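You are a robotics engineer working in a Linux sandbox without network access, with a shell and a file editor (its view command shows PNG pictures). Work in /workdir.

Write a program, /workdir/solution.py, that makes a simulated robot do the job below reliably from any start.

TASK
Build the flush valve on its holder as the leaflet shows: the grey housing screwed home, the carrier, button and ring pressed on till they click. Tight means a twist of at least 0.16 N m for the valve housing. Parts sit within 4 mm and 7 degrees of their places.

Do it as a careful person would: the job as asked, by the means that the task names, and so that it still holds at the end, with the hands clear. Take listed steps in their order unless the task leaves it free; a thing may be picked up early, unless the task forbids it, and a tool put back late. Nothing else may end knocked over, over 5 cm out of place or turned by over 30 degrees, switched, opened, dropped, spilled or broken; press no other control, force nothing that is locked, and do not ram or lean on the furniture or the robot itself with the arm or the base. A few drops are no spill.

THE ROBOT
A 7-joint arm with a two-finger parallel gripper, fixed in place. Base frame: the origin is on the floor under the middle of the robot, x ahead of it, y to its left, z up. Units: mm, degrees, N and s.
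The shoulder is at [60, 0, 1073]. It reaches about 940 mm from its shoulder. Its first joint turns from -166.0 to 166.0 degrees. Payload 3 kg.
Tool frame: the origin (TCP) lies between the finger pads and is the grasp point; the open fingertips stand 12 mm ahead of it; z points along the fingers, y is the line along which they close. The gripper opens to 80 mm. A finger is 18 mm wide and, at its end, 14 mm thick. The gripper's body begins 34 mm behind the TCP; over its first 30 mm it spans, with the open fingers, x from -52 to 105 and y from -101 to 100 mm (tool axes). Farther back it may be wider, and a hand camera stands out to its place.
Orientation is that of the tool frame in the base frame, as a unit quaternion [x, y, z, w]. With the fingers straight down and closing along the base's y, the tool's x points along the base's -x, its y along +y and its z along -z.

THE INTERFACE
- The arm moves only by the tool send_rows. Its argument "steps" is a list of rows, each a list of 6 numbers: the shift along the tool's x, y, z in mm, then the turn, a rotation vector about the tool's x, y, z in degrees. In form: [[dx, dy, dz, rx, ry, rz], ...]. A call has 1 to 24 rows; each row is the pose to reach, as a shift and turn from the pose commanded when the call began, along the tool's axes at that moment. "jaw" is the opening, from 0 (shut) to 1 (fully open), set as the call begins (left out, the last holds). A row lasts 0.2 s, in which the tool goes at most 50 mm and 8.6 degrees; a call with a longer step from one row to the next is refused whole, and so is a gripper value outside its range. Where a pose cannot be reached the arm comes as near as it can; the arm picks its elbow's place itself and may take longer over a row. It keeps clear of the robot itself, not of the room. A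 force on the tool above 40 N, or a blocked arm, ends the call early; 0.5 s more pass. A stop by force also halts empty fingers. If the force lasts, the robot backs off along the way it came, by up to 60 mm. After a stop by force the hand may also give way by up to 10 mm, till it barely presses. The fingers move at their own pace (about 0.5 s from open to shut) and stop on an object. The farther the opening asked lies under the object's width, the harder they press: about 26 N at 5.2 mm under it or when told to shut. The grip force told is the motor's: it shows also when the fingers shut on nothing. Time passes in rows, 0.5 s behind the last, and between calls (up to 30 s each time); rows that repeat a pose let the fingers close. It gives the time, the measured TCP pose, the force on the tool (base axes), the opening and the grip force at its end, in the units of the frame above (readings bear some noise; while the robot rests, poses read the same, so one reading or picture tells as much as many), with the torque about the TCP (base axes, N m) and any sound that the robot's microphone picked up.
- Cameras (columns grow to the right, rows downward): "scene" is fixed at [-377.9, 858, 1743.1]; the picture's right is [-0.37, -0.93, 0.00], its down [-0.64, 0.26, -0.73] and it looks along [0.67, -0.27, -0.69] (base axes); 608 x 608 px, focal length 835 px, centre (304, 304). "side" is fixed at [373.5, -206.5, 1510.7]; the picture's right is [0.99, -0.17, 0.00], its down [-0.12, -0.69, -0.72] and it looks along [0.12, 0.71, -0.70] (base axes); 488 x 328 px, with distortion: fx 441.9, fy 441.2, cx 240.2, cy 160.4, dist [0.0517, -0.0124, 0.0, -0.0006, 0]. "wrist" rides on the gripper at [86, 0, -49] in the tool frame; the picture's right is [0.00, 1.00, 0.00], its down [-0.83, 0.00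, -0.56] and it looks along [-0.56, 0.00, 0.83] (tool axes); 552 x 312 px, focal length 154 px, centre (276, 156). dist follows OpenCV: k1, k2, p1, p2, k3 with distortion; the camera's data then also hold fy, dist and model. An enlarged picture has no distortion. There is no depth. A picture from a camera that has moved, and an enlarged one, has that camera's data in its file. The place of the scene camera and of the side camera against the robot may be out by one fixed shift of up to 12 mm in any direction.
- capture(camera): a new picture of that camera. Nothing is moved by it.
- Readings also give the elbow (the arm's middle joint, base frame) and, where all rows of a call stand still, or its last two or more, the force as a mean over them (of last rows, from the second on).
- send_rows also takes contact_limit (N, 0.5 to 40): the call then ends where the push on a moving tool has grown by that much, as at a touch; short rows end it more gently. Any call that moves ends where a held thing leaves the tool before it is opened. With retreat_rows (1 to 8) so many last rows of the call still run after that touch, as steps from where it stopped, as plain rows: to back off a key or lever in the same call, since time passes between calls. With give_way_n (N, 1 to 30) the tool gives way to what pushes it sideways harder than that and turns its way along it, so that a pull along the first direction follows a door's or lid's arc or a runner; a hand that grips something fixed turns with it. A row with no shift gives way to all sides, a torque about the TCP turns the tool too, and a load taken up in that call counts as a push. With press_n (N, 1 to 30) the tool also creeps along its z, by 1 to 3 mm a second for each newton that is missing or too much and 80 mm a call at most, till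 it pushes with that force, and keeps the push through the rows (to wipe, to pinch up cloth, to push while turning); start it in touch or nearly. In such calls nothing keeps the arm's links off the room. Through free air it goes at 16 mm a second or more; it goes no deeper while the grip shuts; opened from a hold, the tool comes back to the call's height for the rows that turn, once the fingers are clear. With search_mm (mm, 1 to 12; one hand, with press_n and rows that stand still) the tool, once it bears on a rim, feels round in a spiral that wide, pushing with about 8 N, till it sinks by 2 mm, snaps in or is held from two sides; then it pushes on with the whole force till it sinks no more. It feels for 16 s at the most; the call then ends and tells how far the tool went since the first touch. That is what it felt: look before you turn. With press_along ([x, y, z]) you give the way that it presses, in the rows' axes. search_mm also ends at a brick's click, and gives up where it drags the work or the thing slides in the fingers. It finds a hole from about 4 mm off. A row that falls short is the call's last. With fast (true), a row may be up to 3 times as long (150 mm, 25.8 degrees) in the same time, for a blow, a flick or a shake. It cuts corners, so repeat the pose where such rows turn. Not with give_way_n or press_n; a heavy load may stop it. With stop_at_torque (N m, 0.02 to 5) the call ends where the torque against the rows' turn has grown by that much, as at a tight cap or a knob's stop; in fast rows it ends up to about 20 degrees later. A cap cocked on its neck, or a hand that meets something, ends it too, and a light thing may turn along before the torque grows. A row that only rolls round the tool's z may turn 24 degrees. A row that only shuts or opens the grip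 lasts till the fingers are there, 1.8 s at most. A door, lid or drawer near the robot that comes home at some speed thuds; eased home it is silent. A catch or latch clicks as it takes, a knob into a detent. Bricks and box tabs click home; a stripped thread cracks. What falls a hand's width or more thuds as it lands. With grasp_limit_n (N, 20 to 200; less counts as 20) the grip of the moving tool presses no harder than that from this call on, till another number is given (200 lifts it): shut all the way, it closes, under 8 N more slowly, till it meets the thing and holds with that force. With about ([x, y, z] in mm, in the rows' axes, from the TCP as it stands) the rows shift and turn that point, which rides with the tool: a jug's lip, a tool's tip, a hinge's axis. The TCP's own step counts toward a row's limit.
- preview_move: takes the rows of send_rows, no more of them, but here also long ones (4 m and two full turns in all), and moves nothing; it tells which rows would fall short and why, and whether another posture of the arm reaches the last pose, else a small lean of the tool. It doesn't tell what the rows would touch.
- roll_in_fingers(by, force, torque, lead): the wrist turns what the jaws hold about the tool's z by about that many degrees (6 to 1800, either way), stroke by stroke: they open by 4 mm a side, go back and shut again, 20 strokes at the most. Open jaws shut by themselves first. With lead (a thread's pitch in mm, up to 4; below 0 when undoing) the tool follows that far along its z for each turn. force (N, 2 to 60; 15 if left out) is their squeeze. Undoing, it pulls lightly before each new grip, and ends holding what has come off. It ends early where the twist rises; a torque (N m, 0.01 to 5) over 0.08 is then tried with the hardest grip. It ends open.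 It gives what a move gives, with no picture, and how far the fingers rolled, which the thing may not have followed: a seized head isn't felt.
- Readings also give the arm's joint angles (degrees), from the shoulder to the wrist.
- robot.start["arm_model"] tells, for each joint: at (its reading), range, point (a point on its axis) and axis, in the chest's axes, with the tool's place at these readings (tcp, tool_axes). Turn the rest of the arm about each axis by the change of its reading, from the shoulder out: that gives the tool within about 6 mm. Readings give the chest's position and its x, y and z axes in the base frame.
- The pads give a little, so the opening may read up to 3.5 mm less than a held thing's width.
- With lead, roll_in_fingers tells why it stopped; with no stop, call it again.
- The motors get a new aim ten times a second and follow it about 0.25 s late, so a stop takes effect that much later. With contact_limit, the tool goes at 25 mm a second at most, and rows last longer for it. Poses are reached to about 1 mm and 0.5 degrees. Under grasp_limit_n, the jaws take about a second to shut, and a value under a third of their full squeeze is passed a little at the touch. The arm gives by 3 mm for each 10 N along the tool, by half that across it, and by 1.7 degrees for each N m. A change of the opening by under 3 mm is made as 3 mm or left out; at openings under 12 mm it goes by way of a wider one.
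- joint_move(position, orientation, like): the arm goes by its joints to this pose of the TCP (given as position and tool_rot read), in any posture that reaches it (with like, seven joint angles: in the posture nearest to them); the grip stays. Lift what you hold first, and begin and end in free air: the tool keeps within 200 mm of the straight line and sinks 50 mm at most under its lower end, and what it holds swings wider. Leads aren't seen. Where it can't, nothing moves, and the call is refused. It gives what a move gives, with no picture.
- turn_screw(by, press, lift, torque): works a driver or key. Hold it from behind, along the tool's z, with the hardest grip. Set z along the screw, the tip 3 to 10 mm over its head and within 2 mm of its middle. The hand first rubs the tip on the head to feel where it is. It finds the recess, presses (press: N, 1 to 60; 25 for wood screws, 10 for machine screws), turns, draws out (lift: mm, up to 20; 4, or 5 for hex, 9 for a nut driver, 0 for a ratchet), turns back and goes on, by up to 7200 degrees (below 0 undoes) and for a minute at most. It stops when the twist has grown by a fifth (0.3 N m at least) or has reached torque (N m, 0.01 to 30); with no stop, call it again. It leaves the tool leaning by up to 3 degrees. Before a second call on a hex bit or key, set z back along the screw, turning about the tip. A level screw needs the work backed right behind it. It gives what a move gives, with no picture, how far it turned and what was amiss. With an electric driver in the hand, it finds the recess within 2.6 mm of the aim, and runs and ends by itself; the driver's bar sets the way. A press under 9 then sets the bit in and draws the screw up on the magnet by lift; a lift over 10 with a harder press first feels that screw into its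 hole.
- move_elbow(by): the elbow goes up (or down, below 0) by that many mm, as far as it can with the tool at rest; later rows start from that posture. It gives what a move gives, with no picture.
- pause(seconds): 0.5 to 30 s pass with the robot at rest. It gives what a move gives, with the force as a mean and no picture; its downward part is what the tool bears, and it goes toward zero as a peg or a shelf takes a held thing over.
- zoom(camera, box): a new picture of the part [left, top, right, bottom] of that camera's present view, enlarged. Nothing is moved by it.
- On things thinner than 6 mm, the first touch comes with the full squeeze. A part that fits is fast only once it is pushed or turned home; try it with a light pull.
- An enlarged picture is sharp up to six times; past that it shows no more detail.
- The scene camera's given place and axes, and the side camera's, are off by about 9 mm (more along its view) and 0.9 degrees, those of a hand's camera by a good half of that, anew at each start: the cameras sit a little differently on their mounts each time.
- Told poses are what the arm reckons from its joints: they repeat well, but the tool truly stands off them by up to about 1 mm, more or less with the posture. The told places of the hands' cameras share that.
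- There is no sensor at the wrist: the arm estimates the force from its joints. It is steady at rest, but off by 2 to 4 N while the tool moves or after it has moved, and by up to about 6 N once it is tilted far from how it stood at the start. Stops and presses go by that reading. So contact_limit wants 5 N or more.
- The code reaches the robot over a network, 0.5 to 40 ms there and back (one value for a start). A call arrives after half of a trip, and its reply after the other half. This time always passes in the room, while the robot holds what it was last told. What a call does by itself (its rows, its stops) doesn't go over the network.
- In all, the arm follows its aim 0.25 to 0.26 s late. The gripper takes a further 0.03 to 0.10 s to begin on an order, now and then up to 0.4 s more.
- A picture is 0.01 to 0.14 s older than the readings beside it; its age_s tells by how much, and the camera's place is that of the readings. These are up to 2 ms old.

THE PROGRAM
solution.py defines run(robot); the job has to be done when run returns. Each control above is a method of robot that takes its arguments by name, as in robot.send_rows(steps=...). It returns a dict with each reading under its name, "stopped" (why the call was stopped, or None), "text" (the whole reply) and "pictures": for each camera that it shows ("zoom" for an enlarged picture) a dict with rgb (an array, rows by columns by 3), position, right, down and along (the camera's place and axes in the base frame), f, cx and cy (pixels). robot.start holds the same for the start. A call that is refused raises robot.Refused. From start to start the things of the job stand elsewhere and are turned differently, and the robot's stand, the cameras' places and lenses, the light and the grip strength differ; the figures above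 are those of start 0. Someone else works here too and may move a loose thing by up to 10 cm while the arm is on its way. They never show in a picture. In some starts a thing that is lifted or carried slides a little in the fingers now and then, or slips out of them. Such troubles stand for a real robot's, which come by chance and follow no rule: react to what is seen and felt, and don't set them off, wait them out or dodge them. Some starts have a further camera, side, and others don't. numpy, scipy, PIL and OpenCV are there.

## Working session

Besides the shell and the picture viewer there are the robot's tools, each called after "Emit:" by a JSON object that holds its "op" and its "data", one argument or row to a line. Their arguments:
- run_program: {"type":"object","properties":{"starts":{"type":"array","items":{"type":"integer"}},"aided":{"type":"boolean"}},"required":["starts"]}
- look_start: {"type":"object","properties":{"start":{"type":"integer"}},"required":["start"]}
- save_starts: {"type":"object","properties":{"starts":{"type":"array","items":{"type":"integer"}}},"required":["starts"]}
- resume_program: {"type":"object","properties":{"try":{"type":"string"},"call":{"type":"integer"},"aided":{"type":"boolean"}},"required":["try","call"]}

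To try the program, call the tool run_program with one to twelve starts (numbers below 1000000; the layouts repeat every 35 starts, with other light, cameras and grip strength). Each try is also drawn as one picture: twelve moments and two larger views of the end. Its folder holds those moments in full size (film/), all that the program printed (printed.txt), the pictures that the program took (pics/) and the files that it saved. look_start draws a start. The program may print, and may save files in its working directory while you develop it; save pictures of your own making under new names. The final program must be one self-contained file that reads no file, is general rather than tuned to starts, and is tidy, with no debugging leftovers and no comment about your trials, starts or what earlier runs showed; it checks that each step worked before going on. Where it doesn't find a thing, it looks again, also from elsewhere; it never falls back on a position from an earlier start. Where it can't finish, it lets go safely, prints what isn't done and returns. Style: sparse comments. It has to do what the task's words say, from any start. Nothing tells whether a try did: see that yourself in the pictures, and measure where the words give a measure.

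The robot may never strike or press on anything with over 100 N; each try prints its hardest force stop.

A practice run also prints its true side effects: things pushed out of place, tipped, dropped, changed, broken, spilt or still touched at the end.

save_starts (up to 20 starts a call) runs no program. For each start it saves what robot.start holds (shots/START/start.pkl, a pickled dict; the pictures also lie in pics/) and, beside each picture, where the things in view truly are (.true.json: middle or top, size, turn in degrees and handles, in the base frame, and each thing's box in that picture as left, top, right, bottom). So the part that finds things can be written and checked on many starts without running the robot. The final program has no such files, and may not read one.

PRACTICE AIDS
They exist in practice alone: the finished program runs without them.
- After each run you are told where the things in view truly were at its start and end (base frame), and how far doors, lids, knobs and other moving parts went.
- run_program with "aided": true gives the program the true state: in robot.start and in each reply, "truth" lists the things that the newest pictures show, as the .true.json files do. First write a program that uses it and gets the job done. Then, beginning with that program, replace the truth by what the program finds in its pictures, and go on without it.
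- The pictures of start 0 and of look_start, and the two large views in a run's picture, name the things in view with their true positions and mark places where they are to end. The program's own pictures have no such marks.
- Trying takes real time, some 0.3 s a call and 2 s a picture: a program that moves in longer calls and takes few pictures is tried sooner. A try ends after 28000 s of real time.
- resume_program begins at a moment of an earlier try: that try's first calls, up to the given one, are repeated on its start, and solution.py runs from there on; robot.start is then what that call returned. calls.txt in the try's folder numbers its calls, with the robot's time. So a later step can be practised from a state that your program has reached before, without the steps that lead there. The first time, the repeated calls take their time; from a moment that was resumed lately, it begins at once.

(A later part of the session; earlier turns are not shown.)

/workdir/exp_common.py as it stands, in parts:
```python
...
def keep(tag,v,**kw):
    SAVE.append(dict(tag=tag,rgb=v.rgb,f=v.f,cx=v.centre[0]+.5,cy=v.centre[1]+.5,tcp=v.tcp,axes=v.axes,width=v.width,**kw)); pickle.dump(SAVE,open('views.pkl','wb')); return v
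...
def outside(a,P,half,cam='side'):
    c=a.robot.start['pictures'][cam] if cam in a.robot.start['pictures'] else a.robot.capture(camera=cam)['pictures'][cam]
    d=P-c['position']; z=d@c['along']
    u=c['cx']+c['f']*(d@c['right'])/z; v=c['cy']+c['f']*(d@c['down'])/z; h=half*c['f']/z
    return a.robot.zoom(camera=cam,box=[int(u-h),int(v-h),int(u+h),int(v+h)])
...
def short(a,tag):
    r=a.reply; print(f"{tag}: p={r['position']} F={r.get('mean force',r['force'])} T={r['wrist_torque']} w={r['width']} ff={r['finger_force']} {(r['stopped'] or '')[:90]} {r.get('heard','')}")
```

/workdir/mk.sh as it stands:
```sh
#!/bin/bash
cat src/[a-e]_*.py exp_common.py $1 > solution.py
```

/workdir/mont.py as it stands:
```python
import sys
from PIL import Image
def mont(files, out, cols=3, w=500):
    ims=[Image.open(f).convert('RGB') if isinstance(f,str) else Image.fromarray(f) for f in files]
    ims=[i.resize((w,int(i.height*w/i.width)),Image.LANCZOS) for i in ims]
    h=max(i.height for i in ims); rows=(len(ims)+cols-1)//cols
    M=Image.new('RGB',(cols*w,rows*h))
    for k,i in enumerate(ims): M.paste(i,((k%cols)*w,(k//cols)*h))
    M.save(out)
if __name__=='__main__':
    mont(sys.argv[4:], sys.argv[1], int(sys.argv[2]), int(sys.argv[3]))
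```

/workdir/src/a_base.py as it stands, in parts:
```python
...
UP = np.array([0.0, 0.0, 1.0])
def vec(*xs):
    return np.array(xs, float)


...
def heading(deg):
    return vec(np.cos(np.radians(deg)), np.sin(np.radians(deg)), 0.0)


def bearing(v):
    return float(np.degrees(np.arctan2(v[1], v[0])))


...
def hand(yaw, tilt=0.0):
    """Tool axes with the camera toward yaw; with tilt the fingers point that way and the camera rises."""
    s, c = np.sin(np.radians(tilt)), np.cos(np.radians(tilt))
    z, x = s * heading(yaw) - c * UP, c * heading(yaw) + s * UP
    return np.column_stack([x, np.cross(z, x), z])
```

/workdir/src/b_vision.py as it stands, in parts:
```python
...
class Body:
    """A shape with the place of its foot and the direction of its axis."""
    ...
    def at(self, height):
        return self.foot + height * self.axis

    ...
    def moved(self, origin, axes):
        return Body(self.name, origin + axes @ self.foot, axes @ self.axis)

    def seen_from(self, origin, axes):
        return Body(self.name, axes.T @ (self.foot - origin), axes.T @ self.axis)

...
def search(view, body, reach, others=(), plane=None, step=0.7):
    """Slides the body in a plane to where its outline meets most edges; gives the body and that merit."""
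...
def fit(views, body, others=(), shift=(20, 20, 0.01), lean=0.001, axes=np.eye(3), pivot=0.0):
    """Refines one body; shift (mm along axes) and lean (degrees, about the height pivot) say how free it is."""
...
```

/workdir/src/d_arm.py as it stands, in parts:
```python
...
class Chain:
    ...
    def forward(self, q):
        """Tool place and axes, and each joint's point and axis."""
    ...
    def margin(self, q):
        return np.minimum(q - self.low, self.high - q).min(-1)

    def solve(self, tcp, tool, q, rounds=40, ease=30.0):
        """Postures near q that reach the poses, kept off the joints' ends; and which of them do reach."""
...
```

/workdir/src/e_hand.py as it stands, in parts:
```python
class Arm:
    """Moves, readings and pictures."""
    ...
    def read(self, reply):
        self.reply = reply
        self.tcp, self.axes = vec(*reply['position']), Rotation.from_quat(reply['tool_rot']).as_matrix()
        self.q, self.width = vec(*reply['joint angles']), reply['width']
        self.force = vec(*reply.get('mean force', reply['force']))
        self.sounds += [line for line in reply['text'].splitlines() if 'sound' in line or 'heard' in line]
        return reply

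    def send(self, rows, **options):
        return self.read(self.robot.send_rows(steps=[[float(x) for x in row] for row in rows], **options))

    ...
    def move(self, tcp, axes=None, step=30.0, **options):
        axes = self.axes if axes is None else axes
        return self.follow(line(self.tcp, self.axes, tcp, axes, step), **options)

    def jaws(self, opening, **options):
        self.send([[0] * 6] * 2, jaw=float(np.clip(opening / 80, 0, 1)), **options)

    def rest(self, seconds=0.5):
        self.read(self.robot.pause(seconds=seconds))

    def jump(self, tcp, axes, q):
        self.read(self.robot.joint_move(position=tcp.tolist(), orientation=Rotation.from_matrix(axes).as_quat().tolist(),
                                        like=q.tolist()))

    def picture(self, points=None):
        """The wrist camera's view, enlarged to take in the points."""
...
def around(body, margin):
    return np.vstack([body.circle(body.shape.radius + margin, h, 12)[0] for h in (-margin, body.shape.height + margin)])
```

Emit:
{"op": "resume_program", "data": {
  "try": "runs/005_start0",
  "call": 15,
  "aided": true
}}

```text
start 0: the program ran to its end; ended at 42 s after 24 calls; force stops 0; side effects: fv seal is still touched; picture: runs/006_start0/film.png
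truly, at the start (base frame, mm): valve seal middle [462.0, 628.0, 744.0], turned 140.0 degrees; overflow pipe middle [202.0, 628.0, 815.0], turned 20.0 degrees; large float middle [241.0, 707.0, 760.0], turned -53.0 degrees; small float middle [589.0, 532.0, 753.0], turned 47.0 degrees; valve housing middle [729.0, 275.0, 769.0], turned 79.0 degrees; button carrier middle [386.0, 673.0, 757.0], turned -96.0 degrees; half flush button middle [402.0, 366.0, 749.0], turned -144.0 degrees; full flush ring middle [657.0, 205.0, 746.0], turned 154.0 degrees
truly, at the end (base frame, mm): valve seal middle [439.0, 510.0, 794.0], turned 140.0 degrees; overflow pipe middle [202.0, 628.0, 815.0], turned 20.0 degrees; large float middle [241.0, 707.0, 760.0], turned -53.0 degrees; small float middle [589.0, 532.0, 753.0], turned 47.0 degrees; valve housing middle [729.0, 275.0, 769.0], turned 79.0 degrees; button carrier middle [386.0, 673.0, 757.0], turned -96.0 degrees; half flush button middle [402.0, 366.0, 749.0], turned -144.0 degrees; full flush ring middle [657.0, 205.0, 746.0], turned 154.0 degrees; flush valve leaflet middle [633.0, 755.0, 873.0], turned -60.0 degrees
['stopped', 'text', 't', 'position', 'tool_rot', 'force', 'wrist_torque', 'width', 'finger_force', 'joint angles', 'elbow', 'chest position', 'chest axes', '2.05 times; it has an f, cx and cy of its own', 'truth', 'pictures', 'arm_model'] ['zoom']
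pre: p=[439.1, 509.2, 842.5] F=[-0.7, 0.9, -0.1] T=[-0.14, 0.08, 0.16] w=42.6 ff=26.1  
0: p=[439.1, 509.1, 840.1] F=[-1.55, 0.12, 0.4] T=[-0.16, -0.03, 0.29] w=42.6 ff=25.9  
1: p=[439.2, 509.0, 838.0] F=[-2.41, 0.1, -0.22] T=[-0.21, -0.25, 0.2] w=42.6 ff=25.8  
2: p=[439.1, 509.2, 837.1] F=[-2.35, 0.08, 2.55] T=[-0.18, -0.24, 0.12] w=42.6 ff=25.5  
3: p=[439.3, 509.4, 836.5] F=[-2.04, -0.28, 4.89] T=[-0.14, -0.13, 0.25] w=42.6 ff=25.7  
4: p=[439.3, 509.4, 836.4] F=[-3.84, -2.72, 10.2] T=[-0.19, -0.1, 0.26] w=42.6 ff=25.7  
5: p=[439.3, 509.3, 836.3] F=[-4.93, -4.17, 14.04] T=[-0.21, -0.09, 0.26] w=42.6 ff=25.9  
6: p=[439.2, 509.3, 836.2] F=[-5.52, -4.99, 16.28] T=[-0.23, -0.07, 0.25] w=42.6 ff=25.6  
7: p=[439.3, 509.2, 830.8] F=[-4.89, -4.06, 15.3] T=[-0.23, 0.13, 0.32] w=42.6 ff=26.1  
8: p=[439.3, 509.1, 829.3] F=[-3.2, -4.04, 12.69] T=[-0.06, 0.19, 0.25] w=42.6 ff=26.5  
9: p=[439.4, 509.3, 827.3] F=[-4.27, -2.98, 13.89] T=[-0.38, -0.02, 0.17] w=42.6 ff=26.1  
10: p=[439.2, 509.4, 825.4] F=[-4.41, -2.86, 15.09] T=[-0.33, -0.09, 0.24] w=42.6 ff=25.0  
11: p=[439.1, 509.1, 823.7] F=[-3.73, -3.5, 14.39] T=[-0.23, -0.07, 0.17] w=42.6 ff=25.6  
12: p=[439.5, 509.2, 821.3] F=[-4.25, -1.97, 14.15] T=[-0.32, -0.17, 0.15] w=42.6 ff=25.9  
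13: p=[439.4, 509.1, 819.5] F=[-4.23, -2.52, 13.86] T=[-0.25, -0.11, 0.2] w=42.6 ff=25.8  
14: p=[439.3, 509.2, 817.0] F=[-4.68, -3.03, 13.33] T=[-0.25, -0.14, 0.19] w=42.6 ff=25.7  
15: p=[439.2, 509.3, 815.3] F=[-5.45, -2.28, 13.18] T=[-0.22, -0.19, 0.26] w=42.6 ff=25.9  
16: p=[439.4, 509.4, 812.9] F=[-4.29, -2.17, 12.86] T=[-0.22, -0.1, 0.12] w=42.6 ff=26.6  
17: p=[439.1, 509.3, 811.2] F=[-4.72, -3.47, 12.42] T=[-0.16, -0.2, 0.12] w=42.6 ff=25.9  
18: p=[439.3, 509.2, 809.4] F=[-5.29, -4.03, 12.58] T=[-0.02, -0.21, 0.06] w=42.6 ff=25.9  
19: p=[439.4, 509.1, 807.4] F=[-4.31, -4.11, 11.74] T=[-0.01, -0.06, 0.1] w=42.6 ff=25.5  
20: p=[439.3, 509.1, 804.9] F=[-4.23, -3.5, 13.29] T=[-0.2, -0.03, 0.16] w=42.6 ff=25.8  
21: p=[439.4, 509.2, 803.2] F=[-4.31, -3.04, 13.0] T=[-0.14, -0.09, 0.2] w=42.6 ff=25.8
```

```bash
cd /workdir; cat >> exp_common.py <<'EOF'
def boot(robot,n=0):
    if 'arm_model' not in robot.start:
        s=pickle.load(open(f'/workdir/shots/{n}/start.pkl','rb'))
        class Proxy:
            start=s
            def __getattr__(self,k): return getattr(robot,k)
        a=Arm(Proxy()); a.rest(); return a
    return Arm(robot)
T={'seal':(462,628),'carrier':(386,673),'green':(589,532),'button':(402,366),'ring':(657,205),'pipe':(202,628),'blue':(241,707)}
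H=vec(439.0,508.6,0)
def pick(a,n,z,yaw,safe,opening=70):
    P=vec(*T[n],z); R=hand(yaw)
    a.move(vec(*a.tcp[:2],max(safe,a.tcp[2]))); a.move(vec(*P[:2],safe),R,jaw=opening/80)
    b=Body(n,[*T[n],740])
    a.move(P+UP*45,R); keep(n+'_pre',a.picture(around(b,3)))
    a.move(P,R,step=15); a.move(P,R); short(a,'at '+n)
    a.jaws(0); short(a,'shut'); keep(n+'_shut',a.picture(around(b,3)))
    h=b.seen_from(a.tcp,a.axes)
    a.move(vec(*P[:2],safe),R); short(a,'lifted')
    v=keep(n+'_held',a.picture(around(h.moved(a.tcp,a.axes),3)))
    b,m=search(v,h.moved(v.tcp,v.axes),3); b,s=fit([v],b,shift=(3,3,.3),lean=1 if n=='pipe' else .01,pivot=z-740)
    h=b.seen_from(v.tcp,v.axes); print('held',h.foot,h.axis,m,s)
    return h
def over(h,z,R): return vec(*H[:2],z)-R@h.foot
def creep(a,h,z,limit,step=3):
    for k in range(60):
        d=a.axes.T@(-UP*step)
        a.send([[*d,0,0,0]]*3); short(a,f'  foot {h.moved(a.tcp,a.axes).foot}')
        if a.force[2]>limit or h.moved(a.tcp,a.axes).foot[2]<z or a.reply['stopped']: break
EOF
cat > exp3.py <<'EOF'
def run(robot):
    a=boot(robot); a.mount[:]=[-6,-.66,6.7,-.42,.04,.32]
    R=hand(230); h=Body('seal',[.72,-.11,12.97],[0,0,-1])
    a.move(over(h,805,R),R,step=4); short(a,'mid')
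    a.jaws(55); a.rest(1); keep('mid',a.picture(around(Body('base',[*H[:2],758]),0))); print([t for t in a.reply.get('truth',[]) if 'seal' in t['name']])
    a.move(over(h,790,R),R,step=4);a.jaws(0); short(a,'regrip')
    creep(a,h,775,24,2)
    a.jaws(60); short(a,'open'); a.move(a.tcp+UP*100); keep('seal_on',a.picture(around(Body('base',[*H[:2],758]),0)))
EOF
cat > exp3.py <<'EOF'
def truth(a,n):
    r=a.robot.capture(camera='side'); print([(t['name'],t['centre'],t['tilt']) for t in r['truth'] if n in t['name']])
def run(robot):
    a=boot(robot); a.mount[:]=[-6,-.66,6.7,-.42,.04,.32]
    R=hand(230); h=Body('seal',[.72,-.11,12.97],[0,0,-1])
    a.move(over(h,800,R),R,step=4); short(a,'mid')
    a.jaws(55); a.rest(1); short(a,'open'); keep('mid',a.picture(around(Body('base',[*H[:2],758]),0))); truth(a,'seal')
    a.jaws(0); short(a,'regrip')
    creep(a,h,775,24,3)
    a.jaws(60); short(a,'open'); a.move(a.tcp+UP*100); keep('seal_on',a.picture(around(Body('base',[*H[:2],758]),0))); truth(a,'seal')
    h=pick(a,'pipe',872,250,1030,50)
    a.move(over(h,870,R),R); a.move(over(h,870,R),R); keep('pipe_over',a.picture(np.vstack([around(h.moved(a.tcp,a.axes),3),around(Body('base',[*H[:2],758]),0)])))
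    a.move(over(h,833,R),R)
    creep(a,h,780,24,4)
    a.jaws(50); short(a,'open'); a.move(a.tcp+UP*70); keep('pipe_on',a.picture(around(Body('pipe',[*H[:2],790]),5))); truth(a,'pipe')
    h=pick(a,'blue',778,250,1010)
    a.move(over(h,970,R),R); a.move(over(h,970,R),R); keep('blue_over',a.picture(np.vstack([around(h.moved(a.tcp,a.axes),3),around(Body('blue',[*H[:2],900]),0)])))
    a.move(over(h,947,R),R)
    creep(a,h,874,12,5)
    a.jaws(70); short(a,'open'); a.move(a.tcp+UP*90); short(a,'up'); keep('blue_on',a.picture(around(Body('pipe',[*H[:2],790]),5)))
    outside(a,H+UP*850,110); truth(a,'')
EOF
./mk.sh exp3.py
```

```text
(no output)
```

Emit:
{"op": "resume_program", "data": {
  "try": "runs/005_start0",
  "call": 15,
  "aided": true
}}

```text
start 0: the program crashed; ended at 21 s after 3 calls; force stops 0; side effects: none; picture: runs/007_start0/film.png
truly, at the start (base frame, mm): valve seal middle [462.0, 628.0, 744.0], turned 140.0 degrees; overflow pipe middle [202.0, 628.0, 815.0], turned 20.0 degrees; large float middle [241.0, 707.0, 760.0], turned -53.0 degrees; small float middle [589.0, 532.0, 753.0], turned 47.0 degrees; valve housing middle [729.0, 275.0, 769.0], turned 79.0 degrees; button carrier middle [386.0, 673.0, 757.0], turned -96.0 degrees; half flush button middle [402.0, 366.0, 749.0], turned -144.0 degrees; full flush ring middle [657.0, 205.0, 746.0], turned 154.0 degrees
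truly, at the end (base frame, mm): valve seal middle [439.0, 509.0, 812.0], turned 140.0 degrees; overflow pipe middle [202.0, 628.0, 815.0], turned 20.0 degrees; large float middle [241.0, 707.0, 760.0], turned -53.0 degrees; small float middle [589.0, 532.0, 753.0], turned 47.0 degrees; valve housing middle [729.0, 275.0, 769.0], turned 79.0 degrees; button carrier middle [386.0, 673.0, 757.0], turned -96.0 degrees; half flush button middle [402.0, 366.0, 749.0], turned -144.0 degrees; full flush ring middle [657.0, 205.0, 746.0], turned 154.0 degrees; flush valve leaflet middle [633.0, 755.0, 873.0], turned -60.0 degrees
mid: p=[440.2, 510.0, 817.4] F=[0.8, 1.1, 10.7] T=[-0.31, 0.08, 0.27] w=42.6 ff=25.6  
open: p=[440.2, 509.9, 817.3] F=[-0.26, 1.74, 2.49] T=[-0.31, 0.08, 0.27] w=54.6 ff=0.1  
Traceback (most recent call last):
  File "solution.py", line 481, in run
    a.jaws(55); a.rest(1); short(a,'open'); keep('mid',a.picture(around(Body('base',[*H[:2],758]),0))); truth(a,'seal')
                                                       ~~~~~~~~~^^^^^^^^^^^^^^^^^^^^^^^^^^^^^^^^^^^^^
  File "solution.py", line 408, in picture
    whole = self.robot.start['pictures']['wrist']
            ~~~~~~~~~~~~~~~~~~~~~~~~~~~~^^^^^^^^^
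KeyError: 'wrist'
```

```bash
cd /workdir; cat runs/007_start0/printed.txt | cut -c1-260
```

```text
mid: p=[440.2, 510.0, 817.4] F=[0.8, 1.1, 10.7] T=[-0.31, 0.08, 0.27] w=42.6 ff=25.6  
open: p=[440.2, 509.9, 817.3] F=[-0.26, 1.74, 2.49] T=[-0.31, 0.08, 0.27] w=54.6 ff=0.1  
Traceback (most recent call last):
  File "solution.py", line 481, in run
    a.jaws(55); a.rest(1); short(a,'open'); keep('mid',a.picture(around(Body('base',[*H[:2],758]),0))); truth(a,'seal')
                                                       ~~~~~~~~~^^^^^^^^^^^^^^^^^^^^^^^^^^^^^^^^^^^^^
  File "solution.py", line 408, in picture
    whole = self.robot.start['pictures']['wrist']
            ~~~~~~~~~~~~~~~~~~~~~~~~~~~~^^^^^^^^^
KeyError: 'wrist'
```

```bash
cd /workdir; sed -i "s/if 'arm_model' not in robot.start:/if robot.start.get('t',1)>0:/" exp_common.py; ./mk.sh exp3.py
```

```text
(no output)
```

Emit:
{"op": "resume_program", "data": {
  "try": "runs/005_start0",
  "call": 15,
  "aided": true
}}

```text
start 0: the program ran to its end; ended at 108 s after 87 calls; force stops 0; side effects: none; picture: runs/008_start0/film.png
truly, at the start (base frame, mm): valve seal middle [462.0, 628.0, 744.0], turned 140.0 degrees; overflow pipe middle [202.0, 628.0, 815.0], turned 20.0 degrees; large float middle [241.0, 707.0, 760.0], turned -53.0 degrees; small float middle [589.0, 532.0, 753.0], turned 47.0 degrees; valve housing middle [729.0, 275.0, 769.0], turned 79.0 degrees; button carrier middle [386.0, 673.0, 757.0], turned -96.0 degrees; half flush button middle [402.0, 366.0, 749.0], turned -144.0 degrees; full flush ring middle [657.0, 205.0, 746.0], turned 154.0 degrees
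truly, at the end (base frame, mm): valve seal middle [439.0, 509.0, 786.0], turned 140.0 degrees; overflow pipe middle [438.0, 509.0, 865.0], turned -1.0 degrees; large float middle [438.0, 508.0, 814.0], turned -64.0 degrees; small float middle [589.0, 532.0, 753.0], turned 47.0 degrees; valve housing middle [729.0, 275.0, 769.0], turned 79.0 degrees; button carrier middle [386.0, 673.0, 757.0], turned -96.0 degrees; half flush button middle [402.0, 366.0, 749.0], turned -144.0 degrees; full flush ring middle [657.0, 205.0, 746.0], turned 154.0 degrees; flush valve leaflet middle [633.0, 755.0, 873.0], turned -60.0 degrees
fted: p=[241.1, 706.3, 1009.2] F=[-2.6, 2.1, 0.4] T=[-0.29, -0.24, 0.35] w=45.3 ff=26.3  
held [ 1.31 -0.16 37.5 ] [ 0. -0. -1.] 0.6227352111674379 0.6363636363636364
  foot [439.1  508.32 942.01]: p=[439.7, 509.7, 979.5] F=[-0.17, 0.54, 1.88] T=[-0.05, 0.0, 0.18] w=45.3 ff=25.9  
  foot [439.17 508.36 937.11]: p=[439.7, 509.7, 974.6] F=[-1.78, -0.04, 1.67] T=[-0.05, -0.26, 0.15] w=45.3 ff=26.0  
  foot [439.07 508.26 931.61]: p=[439.6, 509.6, 969.1] F=[-1.25, 0.79, 1.31] T=[-0.19, -0.18, 0.1] w=45.3 ff=26.1  
  foot [439.2  508.12 926.71]: p=[439.8, 509.5, 964.2] F=[-1.31, -0.37, 0.87] T=[0.1, -0.03, 0.4] w=45.3 ff=26.1  
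  foot [439.2  508.42 921.41]: p=[439.8, 509.8, 958.9] F=[-0.46, 1.55, 0.93] T=[-0.26, -0.05, 0.31] w=45.3 ff=26.0  
  foot [439.37 508.46 917.31]: p=[439.9, 509.8, 954.8] F=[-1.34, 1.38, 1.37] T=[-0.15, -0.18, 0.15] w=45.3 ff=25.6  
  foot [439.3  508.22 912.11]: p=[439.9, 509.6, 949.6] F=[-0.65, -0.49, 1.33] T=[-0.02, -0.15, 0.22] w=45.3 ff=25.6  
  foot [439.4  508.42 906.71]: p=[440.0, 509.8, 944.2] F=[-1.09, 0.41, 0.95] T=[-0.18, -0.18, 0.22] w=45.3 ff=26.2  
  foot [439.2  508.42 901.81]: p=[439.8, 509.8, 939.3] F=[-1.34, 0.31, 2.16] T=[-0.09, -0.14, 0.23] w=45.3 ff=25.7  
  foot [439.1  507.62 897.11]: p=[439.7, 509.0, 934.6] F=[-1.42, 1.26, 1.82] T=[-0.1, -0.17, 0.06] w=45.3 ff=25.9  
  foot [439.1  507.52 891.81]: p=[439.7, 508.9, 929.3] F=[-0.69, 1.64, 1.74] T=[-0.07, 0.02, 0.09] w=45.3 ff=25.4  
  foot [439.3  507.62 886.81]: p=[439.9, 509.0, 924.3] F=[-1.1, 0.68, 2.72] T=[-0.05, -0.16, 0.21] w=45.3 ff=26.3  
  foot [439.1  507.62 881.31]: p=[439.7, 509.0, 918.8] F=[0.06, 1.15, 1.36] T=[-0.13, 0.05, 0.25] w=45.3 ff=25.8  
  foot [439.2  507.62 876.71]: p=[439.8, 509.0, 914.2] F=[-0.65, 1.19, 1.24] T=[-0.2, -0.01, 0.22] w=45.3 ff=25.7  
  foot [439.37 507.76 872.11]: p=[439.9, 509.1, 909.6] F=[-1.44, 0.82, 0.87] T=[0.01, -0.1, 0.15] w=45.3 ff=26.5  
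open: p=[439.9, 509.1, 909.6] F=[-1.4, 0.78, 1.16] T=[0.01, -0.11, 0.16] w=70.3 ff=0.0  
up: p=[440.3, 509.1, 999.7] F=[-0.5, -0.1, 0.5] T=[-0.14, -0.01, 0.21] w=70.3 ff=0.0  
[('valve seal', [439.0, 509.0, 786.0], 0), ('overflow pipe', [438.0, 509.0, 865.0], 0), ('large float', [438.0, 508.0, 814.0], 0), ('small float', [589.0, 532.0, 753.0], 0), ('valve housing', [729.0, 275.0, 769.0], 90), ('button carrier', [386.0, 673.0, 757.0], 0), ('half flush button', [402.0, 366.0, 749.0], 0), ('full flush ring', [657.0, 205.0, 746.0], 0), ('flush valve leaflet', [633.0, 755.0, 873.0], 0)]
```

```bash
cd /workdir; cat runs/008_start0/printed.txt | cut -c1-260; cat > showv.py <<'EOF'
import pickle,sys
from mont import mont
o=pickle.load(open(sys.argv[1]+'/views.pkl','rb'))
if len(sys.argv)>2: o=[v for v in o if any(k in v['tag'] for k in sys.argv[2:])]
print([v['tag'] for v in o])
mont([v['rgb'] for v in o],'v/a.png',4 if len(o)>6 else 3,480 if len(o)>6 else 552)
EOF
python3 showv.py runs/008_start0 mid _on _over
```

```text
mid: p=[439.8, 509.7, 816.9] F=[-1.4, 1.6, 8.8] T=[-0.3, -0.21, 0.23] w=42.6 ff=25.9  
open: p=[439.8, 509.7, 816.9] F=[-1.43, 1.39, 1.91] T=[-0.27, -0.22, 0.22] w=54.6 ff=0.0  
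[('valve seal', [438.0, 509.0, 811.0], 8)]
regrip: p=[439.8, 509.7, 816.9] F=[-1.43, 1.39, 1.91] T=[-0.28, -0.22, 0.24] w=42.6 ff=25.9  
  foot [439.94 509.47 802.03]: p=[440.3, 510.0, 815.0] F=[-1.38, -0.48, 9.75] T=[-0.11, -0.08, 0.18] w=42.6 ff=25.6  
  foot [439.74 509.37 799.33]: p=[440.1, 509.9, 812.3] F=[-2.77, -0.35, 11.35] T=[-0.31, -0.13, 0.32] w=42.6 ff=25.7  
  foot [439.74 509.27 796.73]: p=[440.1, 509.8, 809.7] F=[-2.46, -0.73, 11.75] T=[-0.18, 0.04, 0.28] w=42.6 ff=26.0  
  foot [439.74 509.57 793.53]: p=[440.1, 510.1, 806.5] F=[-3.47, -1.4, 14.16] T=[-0.17, -0.07, 0.38] w=42.6 ff=25.9  
  foot [439.84 509.27 790.83]: p=[440.2, 509.8, 803.8] F=[-2.17, -1.43, 12.03] T=[-0.19, -0.01, 0.24] w=42.6 ff=26.2  
  foot [439.74 509.37 787.23]: p=[440.1, 509.9, 800.2] F=[-1.83, -1.26, 12.25] T=[-0.15, 0.02, 0.17] w=42.6 ff=25.9  
  foot [439.84 509.17 784.53]: p=[440.2, 509.7, 797.5] F=[-2.26, -0.53, 11.78] T=[-0.23, -0.05, 0.26] w=42.6 ff=26.0  
  foot [439.74 509.37 782.33]: p=[440.1, 509.9, 795.3] F=[-3.42, -2.42, 13.67] T=[-0.19, -0.03, 0.15] w=42.6 ff=25.7  
  foot [439.81 509.4  782.22]: p=[440.1, 509.9, 795.2] F=[-5.5, -5.11, 19.75] T=[-0.14, -0.12, 0.15] w=42.6 ff=25.5  
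  foot [439.82 509.44 781.42]: p=[440.1, 509.9, 794.4] F=[-7.15, -7.09, 24.5] T=[-0.15, -0.15, 0.07] w=42.6 ff=26.3  
open: p=[440.0, 509.7, 794.4] F=[-0.15, -0.17, 2.19] T=[-0.11, 0.04, 0.15] w=59.6 ff=0.1  
[('valve seal', [438.0, 509.0, 788.0], 5)]
at pipe: p=[201.9, 627.4, 872.0] F=[-0.6, 0.3, 1.1] T=[-0.23, -0.16, 0.14] w=49.6 ff=0.0  
shut: p=[202.0, 627.4, 872.1] F=[-0.53, 0.42, 1.07] T=[-0.24, -0.15, 0.14] w=25.9 ff=26.0  
lifted: p=[202.1, 627.8, 1029.7] F=[-1.1, 1.0, 0.5] T=[-0.16, -0.09, 0.18] w=25.9 ff=26.1  
held [  0.5   -0.68 131.55] [-0.01  0.   -1.  ] 0.7758564603954807 0.9705882352941176
  foot [439.43 508.96 829.05]: p=[439.2, 508.6, 960.6] F=[-0.29, 1.2, 1.17] T=[-0.18, 0.0, 0.13] w=25.9 ff=26.1  
  foot [439.13 508.96 825.05]: p=[438.9, 508.6, 956.6] F=[-0.77, 0.62, 0.81] T=[-0.21, -0.04, 0.07] w=25.9 ff=26.2  
  foot [438.74 508.55 821.05]: p=[439.0, 509.0, 952.6] F=[-0.75, -1.09, 0.66] T=[-0.39, 0.16, 0.28] w=25.9 ff=25.9  
  foot [438.94 508.62 817.35]: p=[438.6, 508.5, 948.9] F=[-1.18, 0.32, 1.31] T=[-0.26, -0.06, 0.32] w=25.9 ff=25.9  
  foot [439.34 508.92 813.45]: p=[439.0, 508.8, 945.0] F=[-0.61, -1.06, 1.13] T=[-0.07, -0.02, 0.3] w=25.9 ff=26.4  
  foot [439.13 509.16 809.35]: p=[438.9, 508.8, 940.9] F=[-0.08, -0.34, 1.92] T=[-0.01, 0.07, 0.19] w=25.9 ff=26.2  
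  foot [439.23 509.26 805.15]: p=[439.0, 508.9, 936.7] F=[-0.22, 1.04, 0.42] T=[-0.28, -0.1, 0.22] w=25.9 ff=26.1  
  foot [439.33 509.06 801.45]: p=[439.1, 508.7, 933.0] F=[-0.85, -0.01, 0.53] T=[-0.06, -0.17, 0.31] w=25.9 ff=25.6  
  foot [439.33 508.96 797.05]: p=[439.1, 508.6, 928.6] F=[-0.05, 0.85, 0.96] T=[-0.12, 0.05, 0.23] w=25.9 ff=25.6  
  foot [438.99 509.05 793.55]: p=[439.0, 508.8, 925.1] F=[-0.89, 1.27, 2.7] T=[-0.13, -0.04, 0.13] w=25.9 ff=25.5  
  foot [438.99 509.15 792.45]: p=[439.0, 508.9, 924.0] F=[-1.37, -0.66, 7.4] T=[-0.14, -0.03, 0.09] w=25.9 ff=25.6  
  foot [439.87 509.57 790.65]: p=[439.4, 509.1, 922.2] F=[-2.64, -2.29, 9.95] T=[-0.15, -0.21, 0.19] w=25.9 ff=26.0  
  foot [439.97 509.77 790.55]: p=[439.5, 509.3, 922.1] F=[-4.71, -4.99, 16.94] T=[-0.2, -0.17, 0.2] w=25.9 ff=25.7  
  foot [440.77 510.64 790.45]: p=[439.7, 509.6, 922.0] F=[-4.34, -7.3, 24.12] T=[-0.25, -0.11, 0.2] w=25.9 ff=26.0  
open: p=[439.9, 510.1, 922.2] F=[-0.23, 0.78, 0.66] T=[-0.19, -0.14, 0.24] w=49.9 ff=0.1  
[('overflow pipe', [438.0, 509.0, 865.0], 0)]
at blue: p=[241.0, 706.7, 777.5] F=[0.2, 1.3, 2.5] T=[-0.3, 0.03, 0.24] w=69.8 ff=0.0  
shut: p=[240.7, 706.6, 778.5] F=[0.04, 0.34, 2.94] T=[-0.1, 0.06, 0.09] w=45.3 ff=26.0  
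lifted: p=[241.1, 706.3, 1009.2] F=[-2.6, 2.1, 0.4] T=[-0.29, -0.24, 0.35] w=45.3 ff=26.3  
held [ 1.31 -0.16 37.5 ] [ 0. -0. -1.] 0.6227352111674379 0.6363636363636364
  foot [439.1  508.32 942.01]: p=[439.7, 509.7, 979.5] F=[-0.17, 0.54, 1.88] T=[-0.05, 0.0, 0.18] w=45.3 ff=25.9  
  foot [439.17 508.36 937.11]: p=[439.7, 509.7, 974.6] F=[-1.78, -0.04, 1.67] T=[-0.05, -0.26, 0.15] w=45.3 ff=26.0  
  foot [439.07 508.26 931.61]: p=[439.6, 509.6, 969.1] F=[-1.25, 0.79, 1.31] T=[-0.19, -0.18, 0.1] w=45.3 ff=26.1  
  foot [439.2  508.12 926.71]: p=[439.8, 509.5, 964.2] F=[-1.31, -0.37, 0.87] T=[0.1, -0.03, 0.4] w=45.3 ff=26.1  
  foot [439.2  508.42 921.41]: p=[439.8, 509.8, 958.9] F=[-0.46, 1.55, 0.93] T=[-0.26, -0.05, 0.31] w=45.3 ff=26.0  
  foot [439.37 508.46 917.31]: p=[439.9, 509.8, 954.8] F=[-1.34, 1.38, 1.37] T=[-0.15, -0.18, 0.15] w=45.3 ff=25.6  
  foot [439.3  508.22 912.11]: p=[439.9, 509.6, 949.6] F=[-0.65, -0.49, 1.33] T=[-0.02, -0.15, 0.22] w=45.3 ff=25.6  
  foot [439.4  508.42 906.71]: p=[440.0, 509.8, 944.2] F=[-1.09, 0.41, 0.95] T=[-0.18, -0.18, 0.22] w=45.3 ff=26.2  
  foot [439.2  508.42 901.81]: p=[439.8, 509.8, 939.3] F=[-1.34, 0.31, 2.16] T=[-0.09, -0.14, 0.23] w=45.3 ff=25.7  
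  foot [439.1  507.62 897.11]: p=[439.7, 509.0, 934.6] F=[-1.42, 1.26, 1.82] T=[-0.1, -0.17, 0.06] w=45.3 ff=25.9  
  foot [439.1  507.52 891.81]: p=[439.7, 508.9, 929.3] F=[-0.69, 1.64, 1.74] T=[-0.07, 0.02, 0.09] w=45.3 ff=25.4  
  foot [439.3  507.62 886.81]: p=[439.9, 509.0, 924.3] F=[-1.1, 0.68, 2.72] T=[-0.05, -0.16, 0.21] w=45.3 ff=26.3  
  foot [439.1  507.62 881.31]: p=[439.7, 509.0, 918.8] F=[0.06, 1.15, 1.36] T=[-0.13, 0.05, 0.25] w=45.3 ff=25.8  
  foot [439.2  507.62 876.71]: p=[439.8, 509.0, 914.2] F=[-0.65, 1.19, 1.24] T=[-0.2, -0.01, 0.22] w=45.3 ff=25.7  
  foot [439.37 507.76 872.11]: p=[439.9, 509.1, 909.6] F=[-1.44, 0.82, 0.87] T=[0.01, -0.1, 0.15] w=45.3 ff=26.5  
open: p=[439.9, 509.1, 909.6] F=[-1.4, 0.78, 1.16] T=[0.01, -0.11, 0.16] w=70.3 ff=0.0  
up: p=[440.3, 509.1, 999.7] F=[-0.5, -0.1, 0.5] T=[-0.14, -0.01, 0.21] w=70.3 ff=0.0  
[('valve seal', [439.0, 509.0, 786.0], 0), ('overflow pipe', [438.0, 509.0, 865.0], 0), ('large float', [438.0, 508.0, 814.0], 0), ('small float', [589.0, 532.0, 753.0], 0), ('valve housing', [729.0, 275.0, 769.0], 90), ('button carrier', [386.0, 673.0, 757.0]
['mid', 'seal_on', 'pipe_over', 'pipe_on', 'blue_over', 'blue_on']
```

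View /workdir/v/a.png

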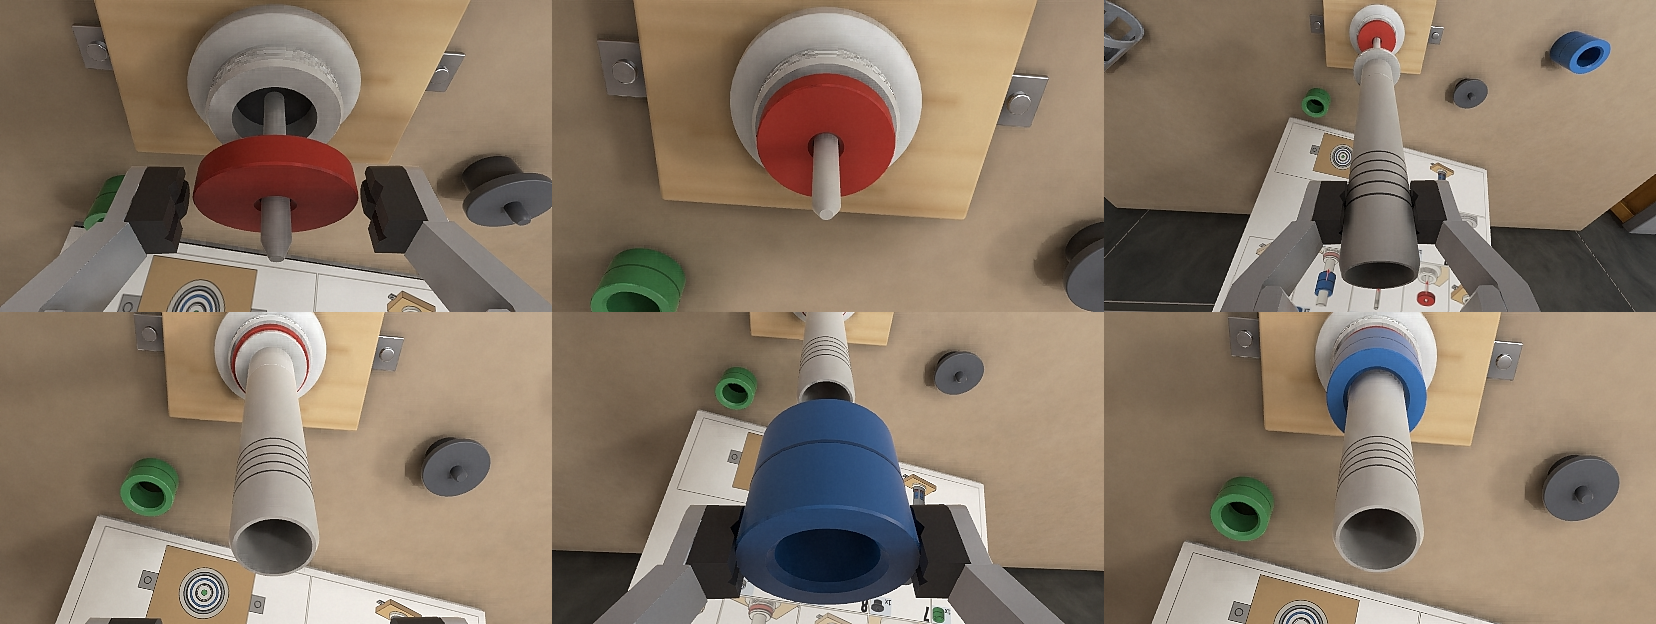

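```bash
cd /workdir; tail -4 runs/008_start0/calls.txt; cat >> exp_common.py <<'EOF'
def truth(a,n):
    r=a.robot.capture(camera='side'); print([(t['name'],t['centre'],t['tilt'],t['yaw']) for t in r['truth'] if n in t['name']])
def posture(a,P,R,seed=None):
    az=bearing(P-a.chain.shoulder)
    rng=np.random.default_rng(0); seeds=np.array([[az+rng.uniform(-30,30),rng.uniform(10,60),rng.uniform(-30,30),rng.uniform(60,120),rng.uniform(-150,150),rng.uniform(0,120),rng.uniform(-190,100)] for _ in range(80)])
    q,ok=a.chain.solve(np.tile(P,(80,1)),np.tile(R,(80,1,1)),seeds); _,_,pts,_=a.chain.forward(q)
    sc=np.where(ok,np.minimum(a.chain.margin(q),30)+0.1*(pts[:,3,2]-1100)+0.2*(pts[:,4,2]-850)-0.2*abs(q[:,2]),-999); return q[sc.argmax()]
EOF
cat > exp4.py <<'EOF'
def run(robot):
    a=boot(robot); a.mount[:]=[-6,-.66,6.7,-.42,.04,.32]
    b=Body('housing',vec(729,275,769)-50*heading(-11),heading(-11))
    R=hand(-11); P=b.at(76)+UP*280
    q=posture(a,P,R); print(q); a.jump(P,R,q); short(a,'jump'); print(a.q,a.reply['t'])
    a.move(b.at(60)+UP*100,R,jaw=1.0); v=keep('h_pre',a.picture(around(b,5)))
    b,m=search(v,b,5); b,s=fit([v],b,shift=(5,5,.1),lean=3,pivot=50); print(b.middle,b.axis,m,s)
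    R=hand(bearing(b.axis)); P=b.at(76); P[2]=769
    a.move(P+UP*50,R); a.move(P,R,step=15); a.move(P,R); short(a,'at'); a.jaws(0); short(a,'shut')
    h=b.seen_from(a.tcp,a.axes); print(h.foot,h.axis); keep('h_shut',a.picture())
    a.move(P+UP*300,R); short(a,'lift'); keep('h_lift',a.picture())
    R=hand(-7,90); P=vec(*H[:2],1060)-R[:,2]*120
    q=posture(a,P,R); print(q); a.jump(P,R,q); short(a,'jump'); print(a.q,a.reply['t'])
    keep('h_up',a.picture()); keep('h_upz',a.picture(around(h.moved(a.tcp,a.axes),3))); outside(a,P,150); outside(a,P,150,'scene')
    a.move(over(h,960,R),R); a.move(over(h,950,R),R); short(a,'over'); outside(a,H+UP*950,100); keep('h_over',a.picture())
    a.move(over(h,860,R),R,step=4,contact_limit=8); short(a,'mid')
    creep(a,h,760,10,5)
    outside(a,H+UP*830,100); outside(a,H+UP*830,100,'scene'); keep('h_down',a.picture()); truth(a,'')
EOF
./mk.sh exp4.py
```

```text
99 108.2 s send_rows
100 108.2 s zoom
101 108.2 s zoom
102 108.2 s capture
```

Emit:
{"op": "resume_program", "data": {
  "try": "runs/008_start0",
  "call": 99,
  "aided": true
}}

```text
start 0: the program crashed; ended at 127 s after 15 calls; force stops 0; side effects: fv cage is still touched; picture: runs/009_start0/film.png
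truly, at the start (base frame, mm): valve seal middle [462.0, 628.0, 744.0], turned 140.0 degrees; overflow pipe middle [202.0, 628.0, 815.0], turned 20.0 degrees; large float middle [241.0, 707.0, 760.0], turned -53.0 degrees; small float middle [589.0, 532.0, 753.0], turned 47.0 degrees; valve housing middle [729.0, 275.0, 769.0], turned 79.0 degrees; button carrier middle [386.0, 673.0, 757.0], turned -96.0 degrees; half flush button middle [402.0, 366.0, 749.0], turned -144.0 degrees; full flush ring middle [657.0, 205.0, 746.0], turned 154.0 degrees
truly, at the end (base frame, mm): valve seal middle [439.0, 509.0, 786.0], turned 140.0 degrees; overflow pipe middle [438.0, 509.0, 865.0], turned -1.0 degrees; large float middle [439.0, 509.0, 814.0], turned -66.0 degrees; small float middle [589.0, 532.0, 753.0], turned 47.0 degrees; valve housing middle [320.0, 523.0, 1033.0], turned 83.0 degrees; button carrier middle [386.0, 673.0, 757.0], turned -96.0 degrees; half flush button middle [402.0, 366.0, 749.0], turned -144.0 degrees; full flush ring middle [657.0, 205.0, 746.0], turned 154.0 degrees
[  21.25   39.54    0.     63.8     0.04   76.67 -147.75]
jump: p=[755.1, 270.1, 1049.1] F=[-1.1, 0.3, 0.6] T=[-0.17, -0.06, 0.05] w=69.8 ff=0.1  
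[  19.8   39.8    2.3   63.4   -1.4   77.1 -146.9] 113.5
[729.66 273.55 769.03] [ 0.98 -0.18  0.01] 0.7931342271608579 0.7012987012987013
at: p=[755.4, 268.6, 769.6] F=[-0.4, -0.2, 1.8] T=[0.01, -0.11, 0.12] w=79.9 ff=0.0  
shut: p=[755.2, 268.6, 769.2] F=[-1.04, 0.13, 0.86] T=[-0.14, -0.11, 0.21] w=57.5 ff=26.0  
[-76.01  -0.57   0.28] [ 1.    0.   -0.01]
lift: p=[755.3, 268.3, 1068.2] F=[-1.7, -0.1, 0.4] T=[-0.15, -0.21, 0.18] w=57.6 ff=25.8  
[ 84.63  16.92  -0.17 120.44 -88.89  90.93 -42.63]
jump: p=[319.9, 523.4, 1060.3] F=[0.7, 4.5, 0.2] T=[0.03, 0.26, -0.42] w=57.6 ff=26.2  
[ 82.3  16.9   2.4 120.5 -89.4  91.6 -42.5] 126.7
Traceback (most recent call last):
  File "solution.py", line 495, in run
    keep('h_up',a.picture()); keep('h_upz',a.picture(around(h.moved(a.tcp,a.axes),3))); outside(a,P,150); outside(a,P,150,'scene')
                                                                                        ~~~~~~~^^^^^^^^^
  File "solution.py", line 442, in outside
    return a.robot.zoom(camera=cam,box=[int(u-h),int(v-h),int(u+h),int(v+h)])
           ~~~~~~~~~~~~^^^^^^^^^^^^^^^^^^^^^^^^^^^^^^^^^^^^^^^^^^^^^^^^^^^^^^
Refused: -12 is not a number from 0 to 328
```

```bash
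cd /workdir; cat runs/009_start0/printed.txt | cut -c1-360; python3 mont.py v/a.png 4 480 $(ls runs/009_start0/pics/*.png | tail -13); tail -3 runs/009_start0/calls.txt
```

```text
[  21.25   39.54    0.     63.8     0.04   76.67 -147.75]
jump: p=[755.1, 270.1, 1049.1] F=[-1.1, 0.3, 0.6] T=[-0.17, -0.06, 0.05] w=69.8 ff=0.1  
[  19.8   39.8    2.3   63.4   -1.4   77.1 -146.9] 113.5
[729.66 273.55 769.03] [ 0.98 -0.18  0.01] 0.7931342271608579 0.7012987012987013
at: p=[755.4, 268.6, 769.6] F=[-0.4, -0.2, 1.8] T=[0.01, -0.11, 0.12] w=79.9 ff=0.0  
shut: p=[755.2, 268.6, 769.2] F=[-1.04, 0.13, 0.86] T=[-0.14, -0.11, 0.21] w=57.5 ff=26.0  
[-76.01  -0.57   0.28] [ 1.    0.   -0.01]
lift: p=[755.3, 268.3, 1068.2] F=[-1.7, -0.1, 0.4] T=[-0.15, -0.21, 0.18] w=57.6 ff=25.8  
[ 84.63  16.92  -0.17 120.44 -88.89  90.93 -42.63]
jump: p=[319.9, 523.4, 1060.3] F=[0.7, 4.5, 0.2] T=[0.03, 0.26, -0.42] w=57.6 ff=26.2  
[ 82.3  16.9   2.4 120.5 -89.4  91.6 -42.5] 126.7
Traceback (most recent call last):
  File "solution.py", line 495, in run
    keep('h_up',a.picture()); keep('h_upz',a.picture(around(h.moved(a.tcp,a.axes),3))); outside(a,P,150); outside(a,P,150,'scene')
                                                                                        ~~~~~~~^^^^^^^^^
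  File "solution.py", line 442, in outside
    return a.robot.zoom(camera=cam,box=[int(u-h),int(v-h),int(u+h),int(v+h)])
           ~~~~~~~~~~~~^^^^^^^^^^^^^^^^^^^^^^^^^^^^^^^^^^^^^^^^^^^^^^^^^^^^^^
Refused: -12 is not a number from 0 to 328
111 126.7 s joint_move
112 126.7 s capture
113 126.8 s zoom
```

View /workdir/v/a.png

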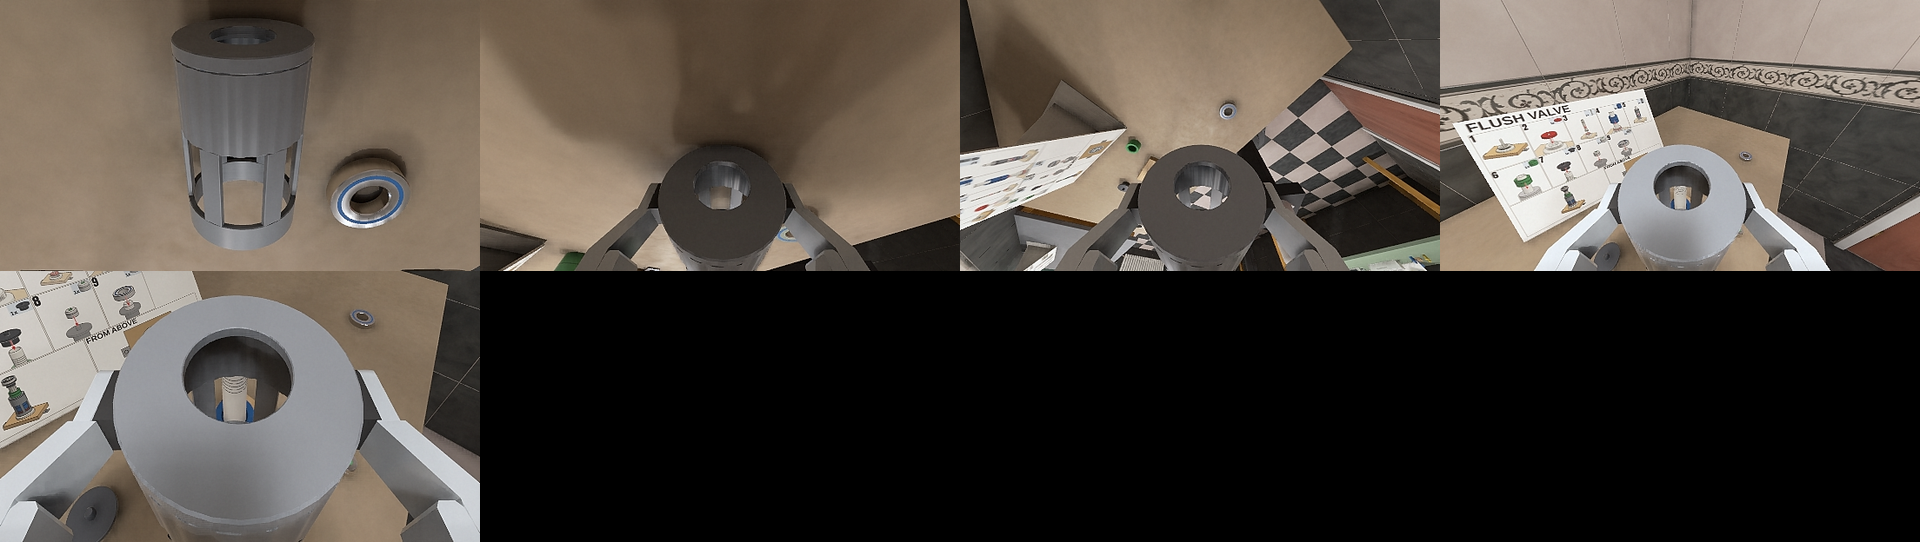

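```bash
cd /workdir; python3 - <<'EOF'
s=open('exp_common.py').read()
s=s.replace("return a.robot.zoom(camera=cam,box=[int(u-h),int(v-h),int(u+h),int(v+h)])","Hh,W=c['rgb'].shape[:2]; u=np.clip(u,h,W-h); v=np.clip(v,h,Hh-h)\n    return a.robot.zoom(camera=cam,box=[int(u-h),int(v-h),int(u+h),int(v+h)])")
open('exp_common.py','w').write(s)
EOF
cat > exp5.py <<'EOF'
def run(robot):
    a=boot(robot); a.mount[:]=[-6,-.66,6.7,-.42,.04,.32]
    h=Body('housing',[-76,0,0],[1,0,0]); R=hand(-7,90)
    v=keep('h_upz',a.picture(around(h.moved(a.tcp,a.axes),3)))
    a.move(over(h,960,R),R); a.move(over(h,950,R),R); short(a,'over'); outside(a,H+UP*950,100); keep('h_over',a.picture())
    a.move(over(h,860,R),R,step=4,contact_limit=8); short(a,'mid'); keep('h_mid',a.picture())
    creep(a,h,760,14,5)
    outside(a,H+UP*830,100); outside(a,H+UP*830,100,'scene'); keep('h_down',a.picture()); truth(a,'')
EOF
./mk.sh exp5.py
```

```text
(no output)
```

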